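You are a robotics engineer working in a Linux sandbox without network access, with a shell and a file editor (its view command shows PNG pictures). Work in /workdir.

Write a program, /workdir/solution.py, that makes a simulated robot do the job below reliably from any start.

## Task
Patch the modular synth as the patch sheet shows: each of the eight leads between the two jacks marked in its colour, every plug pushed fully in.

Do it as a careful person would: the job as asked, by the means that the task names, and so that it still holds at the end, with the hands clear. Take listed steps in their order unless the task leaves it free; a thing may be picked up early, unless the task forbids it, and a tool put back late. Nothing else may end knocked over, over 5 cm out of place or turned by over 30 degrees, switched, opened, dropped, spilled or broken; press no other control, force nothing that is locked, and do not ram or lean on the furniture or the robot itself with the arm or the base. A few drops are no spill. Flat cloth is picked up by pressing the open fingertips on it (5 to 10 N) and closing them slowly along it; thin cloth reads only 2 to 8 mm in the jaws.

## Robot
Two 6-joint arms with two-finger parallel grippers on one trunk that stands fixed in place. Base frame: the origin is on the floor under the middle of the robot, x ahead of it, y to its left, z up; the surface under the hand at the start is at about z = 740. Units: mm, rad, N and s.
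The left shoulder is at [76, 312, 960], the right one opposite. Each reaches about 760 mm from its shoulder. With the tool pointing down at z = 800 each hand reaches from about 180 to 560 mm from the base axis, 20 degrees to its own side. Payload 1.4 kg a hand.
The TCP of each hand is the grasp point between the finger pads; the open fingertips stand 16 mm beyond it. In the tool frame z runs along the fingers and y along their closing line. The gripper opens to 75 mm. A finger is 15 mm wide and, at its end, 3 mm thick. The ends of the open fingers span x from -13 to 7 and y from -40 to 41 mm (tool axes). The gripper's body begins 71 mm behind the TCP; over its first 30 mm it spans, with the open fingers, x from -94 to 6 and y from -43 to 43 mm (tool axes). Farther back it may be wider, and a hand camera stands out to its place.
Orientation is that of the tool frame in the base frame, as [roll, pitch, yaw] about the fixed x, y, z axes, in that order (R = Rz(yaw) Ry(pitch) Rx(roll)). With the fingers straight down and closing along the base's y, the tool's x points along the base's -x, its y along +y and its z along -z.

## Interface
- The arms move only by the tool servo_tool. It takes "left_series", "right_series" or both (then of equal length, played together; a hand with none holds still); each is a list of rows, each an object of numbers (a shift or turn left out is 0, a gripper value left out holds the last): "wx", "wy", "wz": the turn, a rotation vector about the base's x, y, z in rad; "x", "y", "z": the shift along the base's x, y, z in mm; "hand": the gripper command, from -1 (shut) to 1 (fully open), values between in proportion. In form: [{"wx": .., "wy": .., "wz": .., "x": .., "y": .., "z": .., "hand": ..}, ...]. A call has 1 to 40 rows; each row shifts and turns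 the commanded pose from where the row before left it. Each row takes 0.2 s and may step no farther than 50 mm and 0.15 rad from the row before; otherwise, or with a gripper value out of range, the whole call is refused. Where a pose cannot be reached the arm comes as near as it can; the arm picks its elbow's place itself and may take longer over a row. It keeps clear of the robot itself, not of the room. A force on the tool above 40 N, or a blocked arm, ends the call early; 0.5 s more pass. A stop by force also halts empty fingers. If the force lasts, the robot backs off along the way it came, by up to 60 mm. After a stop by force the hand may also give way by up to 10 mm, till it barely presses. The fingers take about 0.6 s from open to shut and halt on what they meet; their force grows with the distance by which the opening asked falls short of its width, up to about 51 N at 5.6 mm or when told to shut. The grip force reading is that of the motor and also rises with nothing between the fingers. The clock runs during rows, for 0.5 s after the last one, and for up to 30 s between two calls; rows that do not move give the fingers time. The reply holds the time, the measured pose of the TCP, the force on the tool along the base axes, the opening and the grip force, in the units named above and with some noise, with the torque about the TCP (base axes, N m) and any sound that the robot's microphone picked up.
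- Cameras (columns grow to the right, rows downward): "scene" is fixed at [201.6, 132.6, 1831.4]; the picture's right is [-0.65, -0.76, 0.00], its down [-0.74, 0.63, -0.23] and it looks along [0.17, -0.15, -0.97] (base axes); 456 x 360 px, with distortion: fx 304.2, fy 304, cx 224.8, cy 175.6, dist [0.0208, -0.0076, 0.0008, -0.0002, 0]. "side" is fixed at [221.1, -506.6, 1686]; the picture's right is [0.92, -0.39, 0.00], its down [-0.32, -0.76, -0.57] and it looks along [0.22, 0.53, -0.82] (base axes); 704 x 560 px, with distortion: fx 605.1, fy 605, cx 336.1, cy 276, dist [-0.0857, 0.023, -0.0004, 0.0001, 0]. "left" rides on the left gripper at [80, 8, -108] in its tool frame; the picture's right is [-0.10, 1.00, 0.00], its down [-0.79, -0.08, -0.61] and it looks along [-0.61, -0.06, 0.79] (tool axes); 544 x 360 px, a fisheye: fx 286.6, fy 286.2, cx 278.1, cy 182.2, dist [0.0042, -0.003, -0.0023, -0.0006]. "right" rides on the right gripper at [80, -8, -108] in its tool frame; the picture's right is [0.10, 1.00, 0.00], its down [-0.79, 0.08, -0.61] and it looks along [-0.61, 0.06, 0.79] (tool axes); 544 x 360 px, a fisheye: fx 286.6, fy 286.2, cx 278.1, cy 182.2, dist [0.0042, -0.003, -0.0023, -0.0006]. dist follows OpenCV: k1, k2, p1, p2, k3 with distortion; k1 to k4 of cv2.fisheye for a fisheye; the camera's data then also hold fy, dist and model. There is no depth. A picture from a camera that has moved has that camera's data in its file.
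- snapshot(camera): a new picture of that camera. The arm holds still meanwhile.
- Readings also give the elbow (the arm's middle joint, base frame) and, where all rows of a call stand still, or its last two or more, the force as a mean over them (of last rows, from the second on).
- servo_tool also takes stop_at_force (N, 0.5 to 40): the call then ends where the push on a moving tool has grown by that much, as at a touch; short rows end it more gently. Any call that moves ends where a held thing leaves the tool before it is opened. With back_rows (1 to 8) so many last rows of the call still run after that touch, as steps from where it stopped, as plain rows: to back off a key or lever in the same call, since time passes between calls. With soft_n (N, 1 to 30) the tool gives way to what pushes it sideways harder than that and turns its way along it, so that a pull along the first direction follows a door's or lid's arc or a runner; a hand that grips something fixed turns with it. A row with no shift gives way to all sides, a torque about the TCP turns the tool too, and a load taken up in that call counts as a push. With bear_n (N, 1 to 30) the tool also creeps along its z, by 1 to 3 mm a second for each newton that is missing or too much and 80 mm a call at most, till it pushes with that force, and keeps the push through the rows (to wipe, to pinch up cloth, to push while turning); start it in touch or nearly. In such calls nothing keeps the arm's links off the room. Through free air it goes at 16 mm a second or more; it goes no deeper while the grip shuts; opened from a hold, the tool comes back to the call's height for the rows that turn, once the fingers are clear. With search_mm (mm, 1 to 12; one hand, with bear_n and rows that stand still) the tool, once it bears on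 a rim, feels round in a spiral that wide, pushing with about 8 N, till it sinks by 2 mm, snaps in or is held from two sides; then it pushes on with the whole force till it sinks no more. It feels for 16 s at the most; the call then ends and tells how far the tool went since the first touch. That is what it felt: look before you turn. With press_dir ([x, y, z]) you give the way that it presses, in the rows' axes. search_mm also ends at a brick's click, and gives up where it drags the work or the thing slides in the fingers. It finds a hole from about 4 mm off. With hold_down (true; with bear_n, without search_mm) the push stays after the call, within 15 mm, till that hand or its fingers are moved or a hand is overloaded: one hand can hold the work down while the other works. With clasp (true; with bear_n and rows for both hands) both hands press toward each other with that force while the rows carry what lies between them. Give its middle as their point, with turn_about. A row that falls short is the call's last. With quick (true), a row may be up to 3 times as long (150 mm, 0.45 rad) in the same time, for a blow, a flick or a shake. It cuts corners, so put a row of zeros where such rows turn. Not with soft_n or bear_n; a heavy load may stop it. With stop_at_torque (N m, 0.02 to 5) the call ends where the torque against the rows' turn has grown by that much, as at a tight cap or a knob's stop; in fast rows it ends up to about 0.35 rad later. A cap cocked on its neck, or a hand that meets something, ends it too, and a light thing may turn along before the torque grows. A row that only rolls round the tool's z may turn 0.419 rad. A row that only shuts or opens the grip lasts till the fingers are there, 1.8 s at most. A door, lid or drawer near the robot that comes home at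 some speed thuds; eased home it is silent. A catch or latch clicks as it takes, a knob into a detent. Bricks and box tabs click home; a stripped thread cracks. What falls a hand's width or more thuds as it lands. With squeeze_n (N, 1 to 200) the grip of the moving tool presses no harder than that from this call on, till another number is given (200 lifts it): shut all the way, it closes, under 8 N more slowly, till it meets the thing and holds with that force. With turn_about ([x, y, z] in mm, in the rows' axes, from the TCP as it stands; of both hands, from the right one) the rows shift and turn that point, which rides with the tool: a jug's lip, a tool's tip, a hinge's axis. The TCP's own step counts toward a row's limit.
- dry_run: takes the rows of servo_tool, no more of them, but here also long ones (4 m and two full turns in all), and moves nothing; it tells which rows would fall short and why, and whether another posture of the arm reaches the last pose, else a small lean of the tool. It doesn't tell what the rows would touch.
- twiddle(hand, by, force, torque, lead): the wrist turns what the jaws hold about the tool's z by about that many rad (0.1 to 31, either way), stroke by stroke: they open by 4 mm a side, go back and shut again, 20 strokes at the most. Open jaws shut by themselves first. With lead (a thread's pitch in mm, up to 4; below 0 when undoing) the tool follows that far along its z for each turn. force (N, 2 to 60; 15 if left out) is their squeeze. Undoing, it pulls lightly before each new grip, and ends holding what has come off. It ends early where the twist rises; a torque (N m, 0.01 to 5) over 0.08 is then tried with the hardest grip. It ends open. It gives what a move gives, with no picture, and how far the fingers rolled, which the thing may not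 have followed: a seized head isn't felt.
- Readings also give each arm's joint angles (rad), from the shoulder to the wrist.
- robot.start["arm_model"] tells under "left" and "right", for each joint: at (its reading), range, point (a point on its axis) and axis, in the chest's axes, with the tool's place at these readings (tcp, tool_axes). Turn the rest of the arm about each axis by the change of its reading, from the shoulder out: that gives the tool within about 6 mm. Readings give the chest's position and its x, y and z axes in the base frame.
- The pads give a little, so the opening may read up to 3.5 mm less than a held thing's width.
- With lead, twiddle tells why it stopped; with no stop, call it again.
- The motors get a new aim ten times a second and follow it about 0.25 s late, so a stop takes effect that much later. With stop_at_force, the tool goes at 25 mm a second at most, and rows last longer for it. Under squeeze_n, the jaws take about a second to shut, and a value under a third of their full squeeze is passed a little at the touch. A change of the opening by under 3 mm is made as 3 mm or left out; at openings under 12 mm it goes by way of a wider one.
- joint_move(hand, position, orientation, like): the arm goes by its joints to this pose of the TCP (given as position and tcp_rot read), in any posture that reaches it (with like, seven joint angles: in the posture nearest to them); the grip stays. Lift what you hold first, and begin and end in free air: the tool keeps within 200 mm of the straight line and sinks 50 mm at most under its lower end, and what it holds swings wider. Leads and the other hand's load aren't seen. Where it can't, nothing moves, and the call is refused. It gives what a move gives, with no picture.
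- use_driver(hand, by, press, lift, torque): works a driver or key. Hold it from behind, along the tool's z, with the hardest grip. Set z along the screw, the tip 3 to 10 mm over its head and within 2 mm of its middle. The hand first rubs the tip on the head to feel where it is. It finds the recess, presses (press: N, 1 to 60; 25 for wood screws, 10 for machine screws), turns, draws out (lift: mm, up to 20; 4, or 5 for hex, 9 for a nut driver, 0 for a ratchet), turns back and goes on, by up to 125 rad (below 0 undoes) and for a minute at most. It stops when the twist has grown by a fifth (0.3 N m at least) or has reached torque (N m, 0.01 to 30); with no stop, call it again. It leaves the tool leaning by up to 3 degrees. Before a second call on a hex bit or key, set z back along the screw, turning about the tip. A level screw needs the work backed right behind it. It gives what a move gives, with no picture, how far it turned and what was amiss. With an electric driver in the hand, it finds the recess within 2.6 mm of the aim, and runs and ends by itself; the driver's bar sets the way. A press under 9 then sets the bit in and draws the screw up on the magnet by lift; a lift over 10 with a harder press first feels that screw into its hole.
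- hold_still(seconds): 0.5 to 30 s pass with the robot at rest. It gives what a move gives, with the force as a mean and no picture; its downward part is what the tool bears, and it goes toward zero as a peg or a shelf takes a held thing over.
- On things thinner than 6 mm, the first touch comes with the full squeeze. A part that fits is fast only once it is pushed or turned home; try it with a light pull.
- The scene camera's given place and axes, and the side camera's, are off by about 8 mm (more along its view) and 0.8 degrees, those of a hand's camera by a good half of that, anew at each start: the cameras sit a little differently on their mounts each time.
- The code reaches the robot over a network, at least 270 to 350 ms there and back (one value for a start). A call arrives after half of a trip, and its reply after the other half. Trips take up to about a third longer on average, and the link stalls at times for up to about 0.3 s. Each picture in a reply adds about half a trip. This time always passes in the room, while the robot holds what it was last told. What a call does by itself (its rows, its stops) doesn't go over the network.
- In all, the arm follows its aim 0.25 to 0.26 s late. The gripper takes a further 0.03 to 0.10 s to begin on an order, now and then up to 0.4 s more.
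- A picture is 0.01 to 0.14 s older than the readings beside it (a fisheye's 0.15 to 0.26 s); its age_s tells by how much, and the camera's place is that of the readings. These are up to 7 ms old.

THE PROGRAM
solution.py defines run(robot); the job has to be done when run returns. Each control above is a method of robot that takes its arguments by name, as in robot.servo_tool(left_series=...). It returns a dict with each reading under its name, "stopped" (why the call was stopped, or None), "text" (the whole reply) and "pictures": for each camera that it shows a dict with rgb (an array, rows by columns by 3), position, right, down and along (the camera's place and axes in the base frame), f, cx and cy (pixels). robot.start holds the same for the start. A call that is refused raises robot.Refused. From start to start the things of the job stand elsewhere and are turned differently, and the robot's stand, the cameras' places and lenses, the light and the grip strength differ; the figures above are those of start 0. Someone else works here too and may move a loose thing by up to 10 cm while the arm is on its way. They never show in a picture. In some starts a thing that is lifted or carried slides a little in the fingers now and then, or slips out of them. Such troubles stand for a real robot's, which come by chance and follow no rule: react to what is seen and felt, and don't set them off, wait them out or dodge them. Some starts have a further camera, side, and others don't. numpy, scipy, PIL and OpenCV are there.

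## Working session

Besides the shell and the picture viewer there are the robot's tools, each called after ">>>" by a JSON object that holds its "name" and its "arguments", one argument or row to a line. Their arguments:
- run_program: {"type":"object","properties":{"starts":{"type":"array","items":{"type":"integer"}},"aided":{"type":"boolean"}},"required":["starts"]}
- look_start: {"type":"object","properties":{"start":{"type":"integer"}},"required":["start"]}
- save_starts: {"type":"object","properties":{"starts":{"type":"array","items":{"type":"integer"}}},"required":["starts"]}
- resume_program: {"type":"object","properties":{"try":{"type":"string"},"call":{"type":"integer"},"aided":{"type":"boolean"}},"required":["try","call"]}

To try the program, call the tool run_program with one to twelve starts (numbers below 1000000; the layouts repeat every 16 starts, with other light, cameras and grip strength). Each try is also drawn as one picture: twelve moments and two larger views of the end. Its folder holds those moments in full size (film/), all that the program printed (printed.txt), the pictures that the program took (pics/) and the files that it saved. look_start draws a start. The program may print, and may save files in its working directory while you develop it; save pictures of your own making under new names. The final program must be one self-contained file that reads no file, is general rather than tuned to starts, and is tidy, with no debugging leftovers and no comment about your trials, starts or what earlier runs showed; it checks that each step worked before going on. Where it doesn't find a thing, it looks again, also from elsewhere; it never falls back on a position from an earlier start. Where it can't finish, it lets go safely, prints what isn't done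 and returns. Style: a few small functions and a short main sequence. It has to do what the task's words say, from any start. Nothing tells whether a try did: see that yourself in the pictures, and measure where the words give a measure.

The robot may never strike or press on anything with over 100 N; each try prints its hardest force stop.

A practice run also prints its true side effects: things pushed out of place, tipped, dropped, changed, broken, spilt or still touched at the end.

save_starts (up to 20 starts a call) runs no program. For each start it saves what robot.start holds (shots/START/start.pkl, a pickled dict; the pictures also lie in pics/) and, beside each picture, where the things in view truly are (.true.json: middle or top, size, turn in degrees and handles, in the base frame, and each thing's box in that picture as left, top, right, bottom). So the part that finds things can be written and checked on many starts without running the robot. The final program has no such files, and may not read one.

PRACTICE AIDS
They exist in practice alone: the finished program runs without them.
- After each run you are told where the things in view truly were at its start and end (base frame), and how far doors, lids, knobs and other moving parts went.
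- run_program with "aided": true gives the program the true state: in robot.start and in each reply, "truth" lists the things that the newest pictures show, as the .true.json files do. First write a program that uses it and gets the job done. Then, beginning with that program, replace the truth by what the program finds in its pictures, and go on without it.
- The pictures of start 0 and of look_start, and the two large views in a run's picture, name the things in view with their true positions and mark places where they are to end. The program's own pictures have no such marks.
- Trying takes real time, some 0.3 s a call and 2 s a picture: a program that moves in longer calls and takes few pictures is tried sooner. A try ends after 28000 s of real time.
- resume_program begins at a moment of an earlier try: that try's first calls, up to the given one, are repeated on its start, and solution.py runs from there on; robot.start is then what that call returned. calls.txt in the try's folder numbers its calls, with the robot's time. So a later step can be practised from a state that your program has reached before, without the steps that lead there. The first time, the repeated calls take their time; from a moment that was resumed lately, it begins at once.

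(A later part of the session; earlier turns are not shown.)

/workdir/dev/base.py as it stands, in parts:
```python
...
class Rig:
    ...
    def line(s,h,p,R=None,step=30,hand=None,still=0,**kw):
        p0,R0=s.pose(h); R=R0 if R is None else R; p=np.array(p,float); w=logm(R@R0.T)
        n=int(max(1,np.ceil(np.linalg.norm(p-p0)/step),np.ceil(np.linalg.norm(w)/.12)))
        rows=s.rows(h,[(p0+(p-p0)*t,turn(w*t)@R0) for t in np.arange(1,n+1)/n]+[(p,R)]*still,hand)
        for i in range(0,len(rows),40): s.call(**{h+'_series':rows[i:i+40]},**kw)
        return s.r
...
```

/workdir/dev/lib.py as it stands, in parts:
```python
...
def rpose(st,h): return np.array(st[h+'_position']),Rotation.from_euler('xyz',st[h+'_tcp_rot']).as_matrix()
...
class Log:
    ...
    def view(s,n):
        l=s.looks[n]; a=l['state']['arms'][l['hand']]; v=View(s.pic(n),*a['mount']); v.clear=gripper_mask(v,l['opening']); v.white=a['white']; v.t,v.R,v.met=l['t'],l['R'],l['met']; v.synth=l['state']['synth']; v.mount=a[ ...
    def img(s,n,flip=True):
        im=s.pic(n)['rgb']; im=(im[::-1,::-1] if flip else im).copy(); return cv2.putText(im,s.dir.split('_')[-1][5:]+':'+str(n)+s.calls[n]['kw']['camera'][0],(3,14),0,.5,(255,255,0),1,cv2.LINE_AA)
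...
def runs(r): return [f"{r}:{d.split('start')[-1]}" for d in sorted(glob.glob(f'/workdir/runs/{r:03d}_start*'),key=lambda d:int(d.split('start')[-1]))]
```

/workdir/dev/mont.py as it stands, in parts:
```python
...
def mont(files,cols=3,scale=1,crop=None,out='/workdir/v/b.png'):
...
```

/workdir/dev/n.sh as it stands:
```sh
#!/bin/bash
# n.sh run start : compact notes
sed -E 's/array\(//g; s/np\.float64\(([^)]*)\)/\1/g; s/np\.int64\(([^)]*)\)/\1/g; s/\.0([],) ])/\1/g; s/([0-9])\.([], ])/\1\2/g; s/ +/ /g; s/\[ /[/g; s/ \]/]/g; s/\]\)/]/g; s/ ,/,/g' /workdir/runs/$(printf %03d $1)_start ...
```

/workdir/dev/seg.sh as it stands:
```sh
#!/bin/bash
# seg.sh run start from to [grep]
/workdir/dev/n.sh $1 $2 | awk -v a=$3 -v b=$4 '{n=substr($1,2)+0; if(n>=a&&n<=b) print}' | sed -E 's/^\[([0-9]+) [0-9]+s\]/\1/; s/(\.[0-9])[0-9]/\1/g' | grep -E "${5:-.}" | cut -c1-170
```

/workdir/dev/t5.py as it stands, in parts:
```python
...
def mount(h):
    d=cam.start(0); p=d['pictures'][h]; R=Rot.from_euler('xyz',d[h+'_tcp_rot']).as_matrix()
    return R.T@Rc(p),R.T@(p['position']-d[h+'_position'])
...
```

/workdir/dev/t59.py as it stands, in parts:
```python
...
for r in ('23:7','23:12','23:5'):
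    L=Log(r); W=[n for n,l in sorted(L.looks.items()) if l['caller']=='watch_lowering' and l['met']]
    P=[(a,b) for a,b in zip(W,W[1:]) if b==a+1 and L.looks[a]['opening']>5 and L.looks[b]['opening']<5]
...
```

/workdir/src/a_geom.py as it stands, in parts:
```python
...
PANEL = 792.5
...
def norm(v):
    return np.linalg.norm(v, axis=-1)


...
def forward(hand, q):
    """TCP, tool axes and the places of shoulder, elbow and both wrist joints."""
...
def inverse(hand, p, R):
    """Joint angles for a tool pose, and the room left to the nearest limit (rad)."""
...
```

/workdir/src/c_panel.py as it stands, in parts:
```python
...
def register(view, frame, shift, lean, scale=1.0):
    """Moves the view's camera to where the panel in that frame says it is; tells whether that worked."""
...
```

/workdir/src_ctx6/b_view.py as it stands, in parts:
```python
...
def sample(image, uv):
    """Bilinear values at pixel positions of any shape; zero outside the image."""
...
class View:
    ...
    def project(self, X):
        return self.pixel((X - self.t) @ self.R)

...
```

View /workdir/v/b.png

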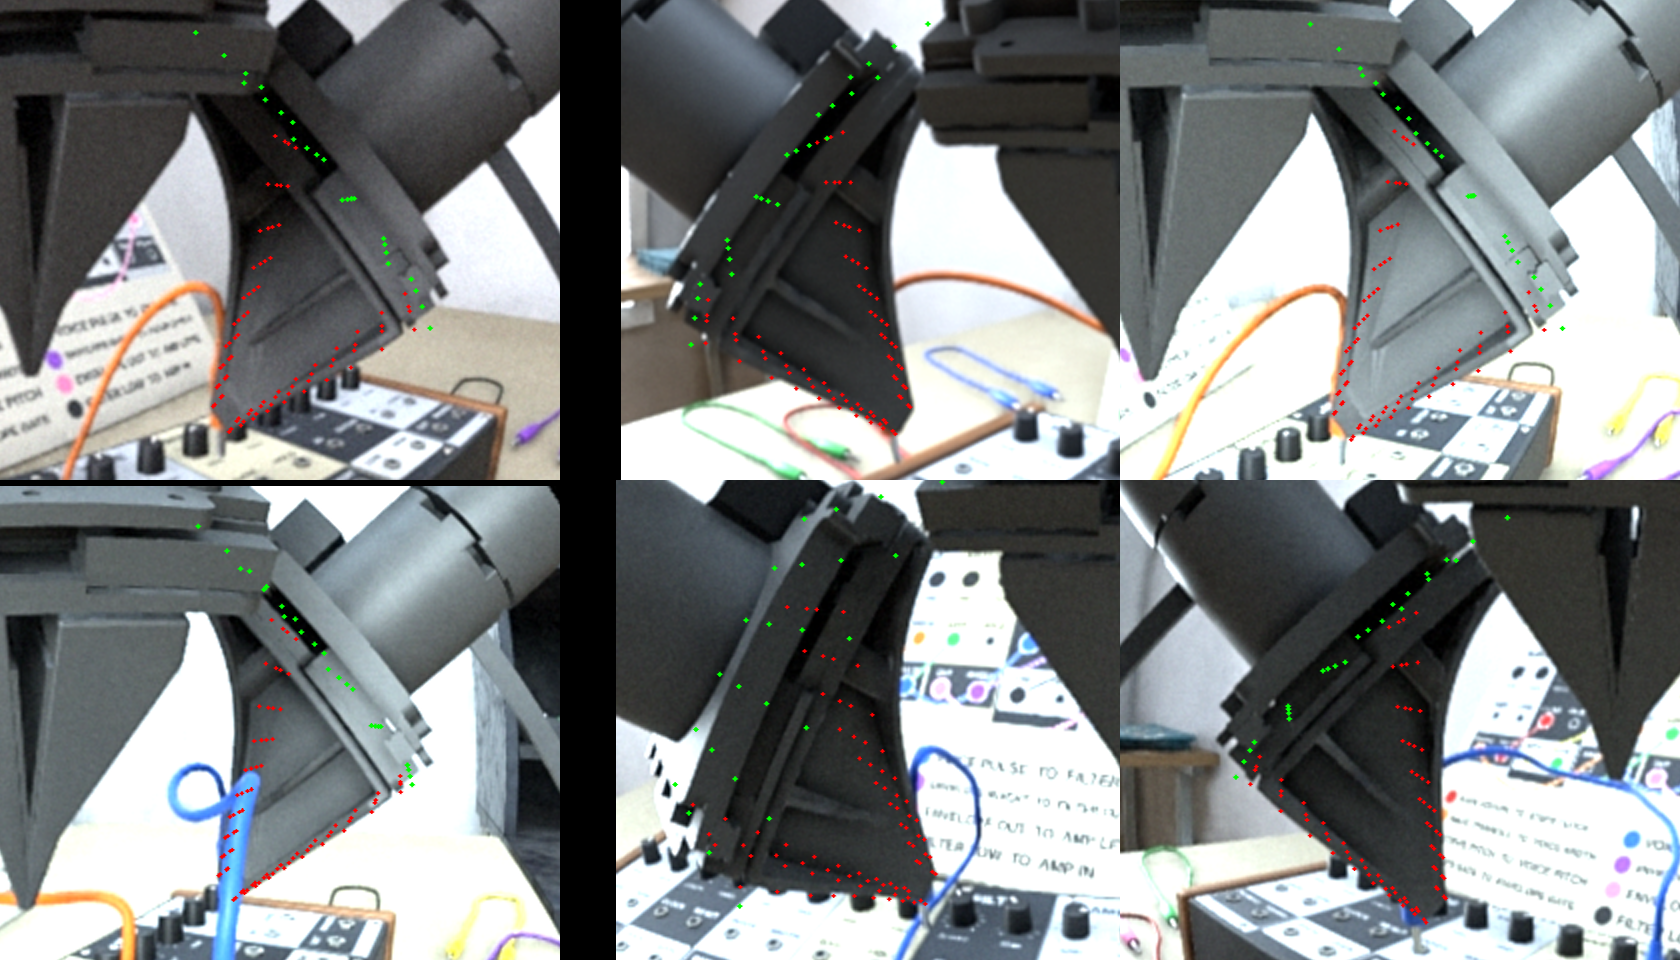

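```bash
cd /workdir/dev && cat > t60.py <<'E'
from t46 import *
C=[]
for r in runs(23)+runs(22):
    L=Log(r); W=[n for n,l in sorted(L.looks.items()) if l['caller']=='watch_lowering' and l['met']]
    for a,b in zip(W,W[1:]):
        if b==a+1 and L.looks[a]['opening']>5 and L.looks[b]['opening']<5:
            l=L.looks[a]; m=l['state']['arms'][l['hand']]['mount']; R=l['R']@m[1].T; p=l['t']-R@m[0]; t=(L.looks[b]['t']-p)@R
            C.append((norm((t-[-50,0,-35])[[0,2]])/abs(t[1]),r,a,b,p,R,t))
C.sort(key=lambda c:c[0]); ims=[]; seen=set()
for k,r,a,b,p,R,t in C:
    if r in seen: continue
    seen.add(r); v=Log(r).view(b); S=3.5
    x,z=np.meshgrid(np.arange(-130,30,1/S),np.arange(-190,25,1/S)); im=np.clip(sample(v.rgb,v.project(p+np.stack([x,0*x+4.25*np.sign(t[1]),z],-1)@R.T))*1.7,0,255).astype(np.uint8).copy()
    for g in range(-120,30,20): cv2.line(im,(int((g+130)*S),0),(int((g+130)*S),2000),(255,255,0) if g else (255,0,0),1); cv2.putText(im,str(g),(int((g+130)*S),12),0,.4,(255,0,0))
    for g in range(-180,25,20): cv2.line(im,(0,int((g+190)*S)),(2000,int((g+190)*S)),(255,255,0) if g else (255,0,0),1); cv2.putText(im,str(g),(0,int((g+190)*S)),0,.4,(255,0,0))
    print(r,t.round()); ims.append(im)
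    if len(ims)==3: break
mont(ims,3,1)
E
python t60.py
```

```text
22:1 [ -29. -209.  -40.]
22:7 [ -19. -210.  -48.]
23:12 [-19. 210. -62.]
```

View /workdir/v/b.png

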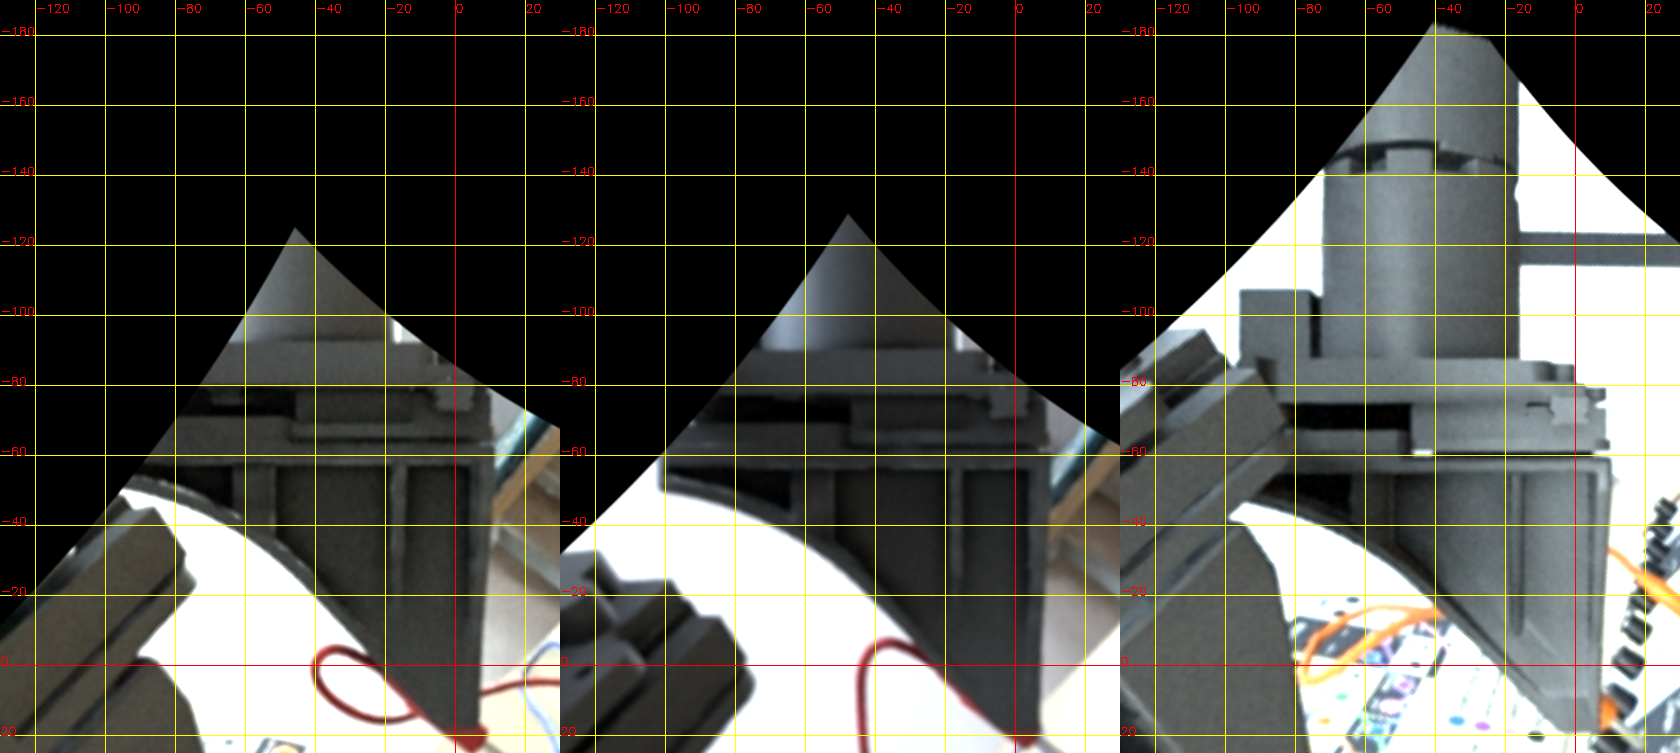

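```bash
cd /workdir/dev && ./seg.sh 23 4 36 176 "down|opening|plan|held|side|steeper|SETB|closer" ; echo; ./seg.sh 23 8 112 432 "down|opening|plan|held|side|steeper|SETB|take"; echo; ./seg.sh 23 5 140 301 "down|opening|plan|held|side|steeper|SETB|take|found"
```

```text
40 closer [5.0 4.5 0.2] 1.3 0.9
42 closer [-2.1 0.8 -0.1] 1.8 0.9
44 down 9.0 0.2 [-5.7 -0.7 1.1] 0.0
45 down 6.5 -0.2 [-7.3 -0.5 2.2] -0.0
46 down 6.1 -0.4 [-8.2 -1.5 5.1] -0.0
47 down 5.3 -0.4 [2.2 -4.5 8.1] -0.1
48 down 4.4 -0.4 [-3.7 -4.7 7.8] -0.0
50 opening 8.4 tip [17.8 0 28.5] slant 56.3 cost 2.5 way [0.0 -0.0 -1] short 4.4 16.0
54 plan (1, 5) right az 38.3 lean 54.3 cost 1.1
67 held -1.7 0 0.6 [0, 156, 170] [229, 229, 229, 228] 240.4
67 side 1 3 0.3 tilt 5 [([421, 84, 753], 59), ([561, 120, 833], 2)]
67 plan (1, 5) right az 38.3 lean 57.3 cost 1.7
124 plan (1, 5) right az 38.3 lean 57.3 cost 1.7
137 held -0.1 0.1 0.6 [121, 151, 170] [166, 167, 166, 162] 248.9
137 side 2.2 -1.5 0.4 tilt 0.5 [([436, 83, 754], 55), ([559, 119, 833], 7)]
137 plan (1, 5) right az 38.3 lean 55.8 cost 1.4
175 SETBACK next_step ['orange'] the hole was not found

112 take blue left (1, 8)
120 down 4.1 -0.9 [-4.4 -1.1 0.8] -0.0
121 down 2.8 1.7 [5.1 2.7 1.9] -0.0
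122 down 1.2 1.3 [-6.6 -0.6 2.6] 0.0
123 down 0.9 1.2 [-6.6 -0.5 3.7] 0.0
125 opening 8.5 tip [17.8 0 28.5] slant 56.4 cost 2.2 way [0.0 0.0 -1] short 0.9 16.0
129 plan (1, 8) left az -35.2 lean 54.4 cost 0.9
142 held 1.2 0.4 0.3 [0, 0, 131] [188, 191, 191, 187] 225.8
142 side -4.2 -1.5 0.3 tilt 0.5 [([445, -99, 772], 54), ([534, -101, 829], 2)]
142 plan (1, 8) left az -35.2 lean 54.9 cost 0.7
178 SETBACK next_step ['blue'] the panel is not to be seen
184 down 9.8 0.5 [0 1.7 0.6] 0.0
185 down 8.2 0.7 [-2.4 2.5 2.5] -0.1
186 down 8.1 1.1 [-1.5 2.3 5.4] -0.1
187 down 7.1 0.8 [-0.6 -1.8 7.8] -0.3
188 down 6.2 0.8 [-3.2 -2.3 10.2] -0.4
196 take blue left (1, 8)
205 down 8.3 0.9 [1 -1 1.1] 0.0
206 down 6.7 0.5 [-2.8 2.7 4.1] -0.0
207 down 6.4 0.9 [-1.6 1.1 6.1] -0.0
208 down 5.4 0.6 [-0.9 -0.4 7.7] -0.0
209 down 4.8 0.7 [-0.8 -4.5 10.7] -0.0
211 opening 8.5 tip [18.0 0 27.1] slant 59.2 cost 1.3 way [0.0 -0.0 -1] short 4.8 16.0
215 plan (1, 8) left az -35.0 lean 57.2 cost 1.5
228 held 0.7 0.4 0.3 [0, 0, 132] [190, 186, 185, 175] 225.9
228 side -5 0 0.3 tilt 2 [([389, -71, 752], 61), ([530, -102, 827], 3)]
228 plan (1, 8) left az -35.0 lean 57.2 cost 1.5
282 plan (1, 8) left az -35.0 lean 57.2 cost 1.5
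295 held 0.4 0.7 0.3 [94, 112, 121] [163, 164, 161, 149] 234.6
295 side 5.5 0 0.4 tilt 2 [([390, -71, 752], 61), ([524, -120, 831], 2)]
295 plan (1, 8) left az -35.0 lean 57.2 cost 1.5
383 SETBACK next_step ['blue'] the hole was not found
389 down 10.7 0 [0.7 0.5 1.3] -0.0
390 down 9.7 0.0 [-1.2 3.1 3.8] -0.0
391 down 9.5 0.0 [-2.8 1.6 5.5] 0.0
392 down 8.6 0.4 [-0.7 -3.3 5.9] 0.0
400 take blue left (1, 8)
409 down 5.6 0.1 [-1.4 3 1.1] 0.0
410 down 3.4 0.0 [-3.2 3.3 2.8] -0.0
411 down 3.1 0.2 [0.2 0.5 4.6] -0.0
412 down 2.4 0.2 [-2.8 2.3 7.3] 0.0
414 opening 8.5 tip [17.3 0 26.9] slant 59.0 cost 1.9 way [0 0 -1] short 2.4 16.0
418 plan (1, 8) left az -35.2 lean 57.0 cost 1.5
431 held 0.8 0.3 0.3 [86, 115, 136] [207, 207, 207, 198] 241.2
431 side -2 4.5 0.7 tilt 6.5 [([366, -97, 749], 69), ([516, -115, 830], 5)]
431 SETBACK next_step ['blue'] the plug cannot be brought to the jack as it is held

140 found blue [([587, 267, 744], -54, 0, 0.9), ([601, 289, 744], -65, 0, 0.9)] [([589, 262, 745], 90), ([603, 284, 745], 90)]
140 take blue left (1, 8)
148 down 7.1 -0.4 [-3.3 -1.8 1] 0.0
149 down 4.1 -0.4 [5 1.5 0.8] -0.2
150 down 3.2 0.1 [-3.5 -0.1 3.8] -0.2
151 down 2.3 -0.3 [0.8 1.5 9.9] -0.9
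151 steeper
152 down 1.4 0.3 [-2.7 1.2 6.9] -0.0
154 opening 8.6 tip [17.1 0 26.8] slant 57.8 cost 0.8 way [0 -0 -1] short 1.8 16.0
158 plan (1, 8) left az -32.4 lean 55.8 cost 1.3
171 held 1.8 0.4 0.4 [0, 108, 116] [194, 194, 194, 189] 238.1
171 side -0.5 1.5 0.3 tilt 3.5 [([437, -55, 760], 44), ([532, -56, 829], 2)]
171 plan (1, 8) left az -32.4 lean 57.3 cost 1.6
213 plan (1, 8) left az -32.4 lean 57.3 cost 1.6
226 held -0.2 0.4 0.4 [0, 98, 110] [184, 188, 189, 174] 249.4
226 side 0.2 -3 0.1 tilt 1 [([436, -56, 761], 46), ([531, -57, 833], 0)]
226 plan (1, 8) left az -32.4 lean 54.3 cost 1.0
273 found blue [([458, -52, 775], -159, 43, 0.7)] [([456, -53, 773], 57), ([532, -54, 803], 1)]
273 take blue right (0, 5)
282 down 2.7 -0.0 [1.7 1.6 2.7] -0.1
283 down 2.1 -0.1 [-6.3 -0.3 3.3] -0.1
285 opening 8.6 tip [16.1 0 28.6] slant 52.3 cost 2.6 way [0.7 -0.0 -0.6] short 2.1 28.0
287 plan (0, 5) right az 37.5 lean 52.3 cost 0.6
300 held -0.3 -0.4 0.5 [168, 184, 191] [229, 230, 228, 223] 241.3
300 side -4.5 13.5 0.4 tilt 13.5 [([499, 26, 833], 10), ([532, -54, 803], 0)]
300 SETBACK next_step ['blue'] the plug cannot be brought to the jack as it is held
```

```bash
cd /workdir/dev && ./seg.sh 23 4 67 124 | sed 's/cmd.*felt//' | cut -c1-110 | head -32; echo; ./seg.sh 23 8 142 178 | sed 's/cmd.*felt//'| cut -c1-110; echo;  ./seg.sh 23 5 171 265 | sed 's/cmd.*felt//'| cut -c1-110 | head -50; python - <<'E'
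from lib import *
ims=[]
for r,ns in (('23:4',[73,79,121]),('23:8',[148,156,177]),('23:5',[177,183,240])):
    L=Log(r)
    for n in ns: ims.append(L.img(min(L.snaps,key=lambda m:abs(m-n)))[40:300])
mont(ims,3,1)
E
```

```text
67 held -1.7 0 0.6 [0, 156, 170] [229, 229, 229, 228] 240.4
67 side 1 3 0.3 tilt 5 [([421, 84, 753], 59), ([561, 120, 833], 2)]
67 plan (1, 5) right az 38.3 lean 57.3 cost 1.7
69 hover [-0.8 -0.1 0.5]
71 hover [0.2 0.9 3]
73 hover [-0.1 0.6 1.6]
76 push 154 [-0.8 -0.1 -0.7]  [3.4 2.2 3.7] []
78 push 0 [-2.1 -1.4 -4.0]  [0.6 0.5 6.2] []
80 push 0 [-3.8 -0.9 -6.2]  [5.7 5.4 8.2] []
82 push 0 [-6.8 -4.7 -13.6]  [7.9 7.2 8.5] [([557, 120, 812], 5)]
88 hover [1.7 -1.8 6.7]
90 hover [-1.2 0.4 6.4]
92 hover [-2.5 1.7 2.7]
94 hover [2.1 0.5 2.4]
97 push 145 [2.9 0.9 -0.0]  [0.3 0.1 7] []
99 push 0 [0.1 0.9 -3.8]  [-0.9 -1 10.2] []
106 hover [-0.5 -1.5 1.5]
108 hover [-0.8 -0.5 2.5]
110 hover [0.2 0.3 3.7]
112 hover [0.1 0.3 3.6]
115 push 158 [-1.9 -1.3 -1.2]  [0.1 0.6 3.6] []
117 push 0 [-3.1 -2.3 -6.7]  [1.9 2.6 7.1] []
119 push 0 [-4.8 -2.3 -10.5]  [1.7 1.8 10] [([556, 120, 811], 6)]
124 plan (1, 5) right az 38.3 lean 57.3 cost 1.7

142 held 1.2 0.4 0.3 [0, 0, 131] [188, 191, 191, 187] 225.8
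142 side -4.2 -1.5 0.3 tilt 0.5 [([445, -99, 772], 54), ([534, -101, 829], 2)]
142 plan (1, 8) left az -35.2 lean 54.9 cost 0.7
144 hover [1.4 5.1 2.9]
146 hover [1.2 0.1 2.9]
148 hover [0.6 -0.5 1.0]
151 push 128 [2.2 1.5 -0.6]  [0.2 -0.1 1.9] []
153 push 0 [0.7 2.4 -4.0]  [-1.1 1.4 11.7] []
160 hover [-2.2 -1.1 2.0]
162 hover [-2.1 -1.3 2.5]
164 hover [-1.8 -0.9 2.7]
166 hover [1.1 0.2 4.0]
169 push 133 [2.2 1.4 -0.6]  [1.3 -0.5 6.3] []
171 push 0 [1.0 1.7 -4.0]  [-2.5 2.6 15.1] []
178 SETBACK next_step ['blue'] the panel is not to be seen

171 held 1.8 0.4 0.4 [0, 108, 116] [194, 194, 194, 189] 238.1
171 side -0.5 1.5 0.3 tilt 3.5 [([437, -55, 760], 44), ([532, -56, 829], 2)]
171 plan (1, 8) left az -32.4 lean 57.3 cost 1.6
173 hover [-0.4 -1 6.5]
175 hover [-0.0 0.1 1.6]
178 push 117 [-0.3 0.1 -2.3]  [0.7 -0.8 2.5] [([533, -54, 814], 0)]
180 push 0 [-2.2 1.2 -8.8]  [4.8 -3.4 4.6] [([533, -54, 810], 0)]
182 push 0 [-4.7 -0.1 -13.0]  [4.1 -2.6 7.3] [([533, -54, 808], 0)]
184 push 0 [-6.1 3.4 -17.7]  [6.1 -4.3 9.2] [([534, -54, 807], 1)]
191 hover [-0.7 0.3 5.6]
193 hover [1.5 1.7 6.3]
195 hover [0.1 1.5 0.9]
197 hover [-0.5 0.5 1.0]
200 push 116 [-0.3 0.0 -3.2]  [3.2 0.1 3.9] [([533, -54, 813], 1)]
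202 push 0 [0.1 2.5 -10.6]  [0.8 -0.7 6.9] [([533, -54, 808], 1)]
204 push 0 [-2.3 3.1 -13.4]  [2.8 -1.9 9.3] [([533, -54, 807], 1)]
206 push 0 [-2.6 5.1 -16.3]  [6.1 -4.4 7.2] [([533, -54, 806], 0)]
208 push 0 [-5.2 4.9 -19.1]  [6.7 -4.7 9.2] [([533, -54, 806], 0)]
213 plan (1, 8) left az -32.4 lean 57.3 cost 1.6
226 held -0.2 0.4 0.4 [0, 98, 110] [184, 188, 189, 174] 249.4
226 side 0.2 -3 0.1 tilt 1 [([436, -56, 761], 46), ([531, -57, 833], 0)]
226 plan (1, 8) left az -32.4 lean 54.3 cost 1.0
228 hover [3.2 -0.0 6.2]
230 hover [1.3 1.3 3.0]
232 hover [0.1 1.2 0.9]
234 hover [-0.1 1.0 0.8]
237 push 122 [-0.6 0.8 -0.8]  [2.2 -0.7 2.1] [([533, -54, 816], 3)]
239 push 118 [-0.4 0.1 -5.2]  [3.6 -0.9 3.7] [([533, -55, 811], 4)]
241 push 120 [-0.2 0.0 -7.9]  [4.4 -2.6 8.5] [([533, -54, 808], 3)]
245 upright 26.0
248 regrip [0.5 -1.2 2.3]
250 regrip [-1.1 2.1 -4.8]
252 regrip [0.4 0.8 -0.9]
255 push 115 [-0.4 -0.2 -8.7]  [4.1 -3.7 3.9] [([532, -53, 808], 1)]
257 push 109 [-0.3 -0.2 -9.1]  [0 -0.1 7.2] [([532, -54, 808], 1)]
259 push 117 [-0.3 -0.2 -11.3]  [1.8 -2 10] [([532, -53, 806], 1)]
260 heard snap
260 push False [-0.3 1.8 -16.0]  [0.3 -0.4 13.2] [([532, -53, 806], 1)]
265 DONE blue (1, 8) True
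265 calibrate [-0.2 -0.3 0] 0.0 [0.3 -0 -0.3 0.9 2 2 0.9 0.1 -0.7 0.2 1.8 -2.2] [8, 17]
```

View /workdir/v/b.png

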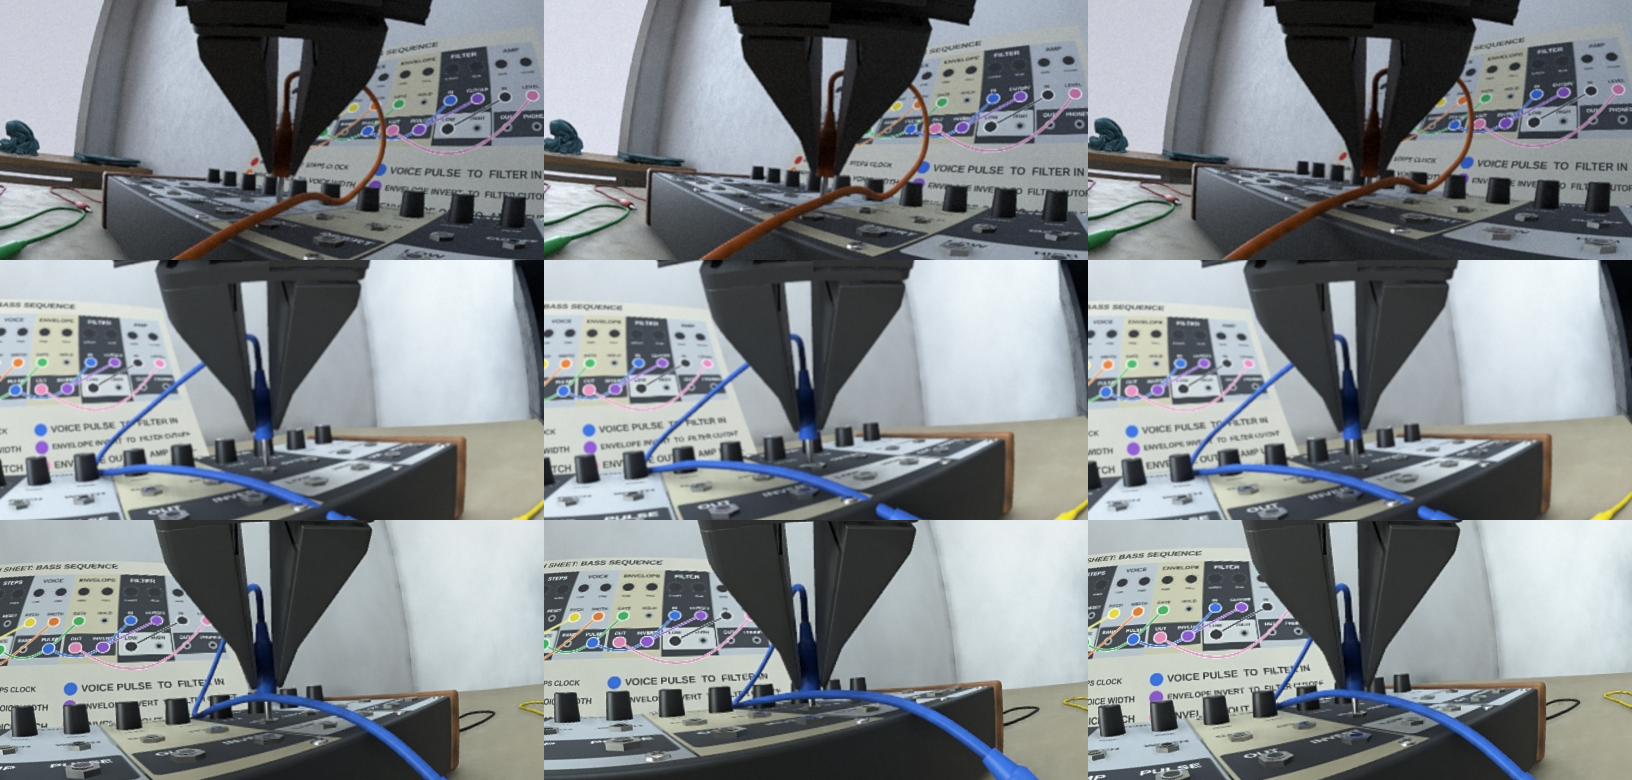

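```bash
cd /workdir/dev && cat > t61.py <<'E'
from t46 import *
import copy
for r in runs(23)+runs(22):
    L=Log(r); o=[]
    for n,l in sorted(L.looks.items()):
        if l['met'] or l['caller'] not in('press','hover','regrip'): continue
        res=[]
        for sh,le in ((2,.02),(4,.02),(7,.02),(7,.04)):
            v=L.view(n); t0=v.t; register(v,v.synth,sh,le); res.append('%d/%.0f'%(v.met,norm(v.t-t0)))
        v=L.view(n); o.append(f"{n}{l['caller'][0]} h{v.t[2]-PANEL:.0f} "+' '.join(res))
    print(r,sum(l['caller']=='press' for l in L.looks.values()),' | '.join(o[:9]))
E
time python t61.py
```

```text
23:4 38 78p h20 0/0 150/3 150/3 150/2 | 80p h17 0/0 139/4 140/4 140/4 | 82p h14 0/0 150/8 150/8 150/8 | 99p h18 0/0 147/3 149/3 147/3 | 105h h27 0/0 170/2 170/2 170/2 | 117p h16 0/0 146/2 147/2 147/2 | 119p h15 0/0 146/4 146/4 145/4 | 146p h22 0/0 165/2 165/2 165/2 | 148p h18 0/0 155/4 155/4 154/4
23:5 24 180p h13 0/0 109/3 108/3 108/2 | 182p h10 0/0 103/4 101/4 91/4 | 184p h8 0/0 98/7 90/6 87/6 | 190h h28 0/0 116/2 118/2 117/2 | 202p h12 0/0 106/3 104/3 105/3 | 204p h10 0/0 99/4 97/4 77/8 | 206p h8 0/0 94/6 73/7 74/7 | 208p h6 0/0 94/8 95/8 95/8
23:6 0 
23:7 13 
23:8 22 153p h26 0/0 129/3 130/3 0/0 | 159h h34 0/0 136/3 136/3 136/3 | 171p h26 0/0 94/7 131/3 0/0 | 177h h33 0/0 138/2 138/2 138/2 | 178h h33 0/0 138/2 138/2 138/2 | 241p h20 0/0 124/2 124/2 125/2 | 247h h29 0/0 131/3 132/3 132/3 | 265h h29 0/0 133/5 133/5 131/5 | 304p h19 0/0 123/3 123/3 123/3
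23:10 0 
23:12 24 198h h52 0/0 112/4 112/4 112/4
23:14 4 162r h65 0/0 104/6 104/6 104/6 | 164r h60 0/0 99/6 99/6 99/6 | 167p h58 0/0 110/4 111/4 110/4
22:1 20 
22:2 23 86h h37 0/0 210/4 210/4 210/4 | 268p h80 0/0 130/3 130/3 130/3
22:4 21 
22:5 23 
22:6 12 
22:7 12 
real	0m23.370s
user	0m21.876s
sys	0m1.124s
```

```bash
cd /workdir/dev && cat > t62.py <<'E'
from t46 import *
D=[]
for r in ('23:4','23:5','23:8','23:14','22:2','22:7'):
    L=Log(r); off={}; last=None
    for n,c in sorted(L.calls.items()):
        if c['name']!='snapshot': last=c['r']; continue
        if n not in L.looks: continue
        l=L.looks[n]; h=l['hand']
        if l['caller'] in('press','hover') and h in off and l['met']:
            p,R,_=forward(h,inverse(h,*rpose(last,h))[0]+off[h]); res=[]
            for sh in (2,4):
                v=L.view(n); v.t,v.R=p+R@v.mount[0],R@v.mount[1]; register(v,v.synth,sh,.02); Rt=v.R@v.mount[1].T; res.append((v.met,v.t+Rt@([17,0,28]-v.mount[0])))
            D.append((r,n,res[0][0],res[1][0],norm(res[0][1]-res[1][1])))
        off[h]=l['state']['arms'][h]['offset']
a=np.array([d[2:] for d in D]); print(len(a),np.percentile(a[:,1]-a[:,0],[0,2,10,50,90,98,100]),np.percentile(a[:,2],[50,90,98,100]))
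print([d for d in D if d[4]>.8 or abs(d[2]-d[3])>12])
E
time python t62.py
```

```text
207 [ -3.    -2.    -1.     0.     2.   134.76 210.  ] [0.06 0.44 6.64 9.68]
[('23:4', 88, np.int64(91), np.int64(165), np.float64(2.535650917997196)), ('23:4', 106, np.int64(90), np.int64(171), np.float64(6.239658364140767)), ('23:4', 154, np.int64(89), np.int64(170), np.float64(6.00516703823963)), ('23:4', 156, np.int64(92), np.int64(173), np.float64(6.389680813512922)), ('23:4', 240, 0, np.int64(147), np.float64(6.388001566744326)), ('23:4', 260, 0, np.int64(165), np.float64(9.682701279387956)), ('23:4', 325, np.int64(78), np.int64(170), np.float64(5.49411326872824)), ('23:5', 191, 0, np.int64(118), np.float64(2.5956201510521737)), ('23:5', 362, np.int64(95), np.int64(185), np.float64(8.438372877814876)), ('23:8', 160, 0, np.int64(137), np.float64(4.207333711092542)), ('23:8', 248, 0, np.int64(129), np.float64(3.891803793537589)), ('23:8', 266, 0, np.int64(130), np.float64(6.828219348731741)), ('23:8', 315, 0, np.int64(126), np.float64(5.62009672848833)), ('23:8', 333, 0, np.int64(133), np.float64(4.369513468621471)), ('23:8', 350, np.int64(98), np.int64(134), np.float64(0.20899488760324766)), ('23:8', 366, 0, np.int64(135), np.float64(6.987412062006909)), ('22:2', 87, 0, np.int64(210), np.float64(6.668917207115722))]
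real	0m36.747s
user	0m34.785s
sys	0m1.627s
```

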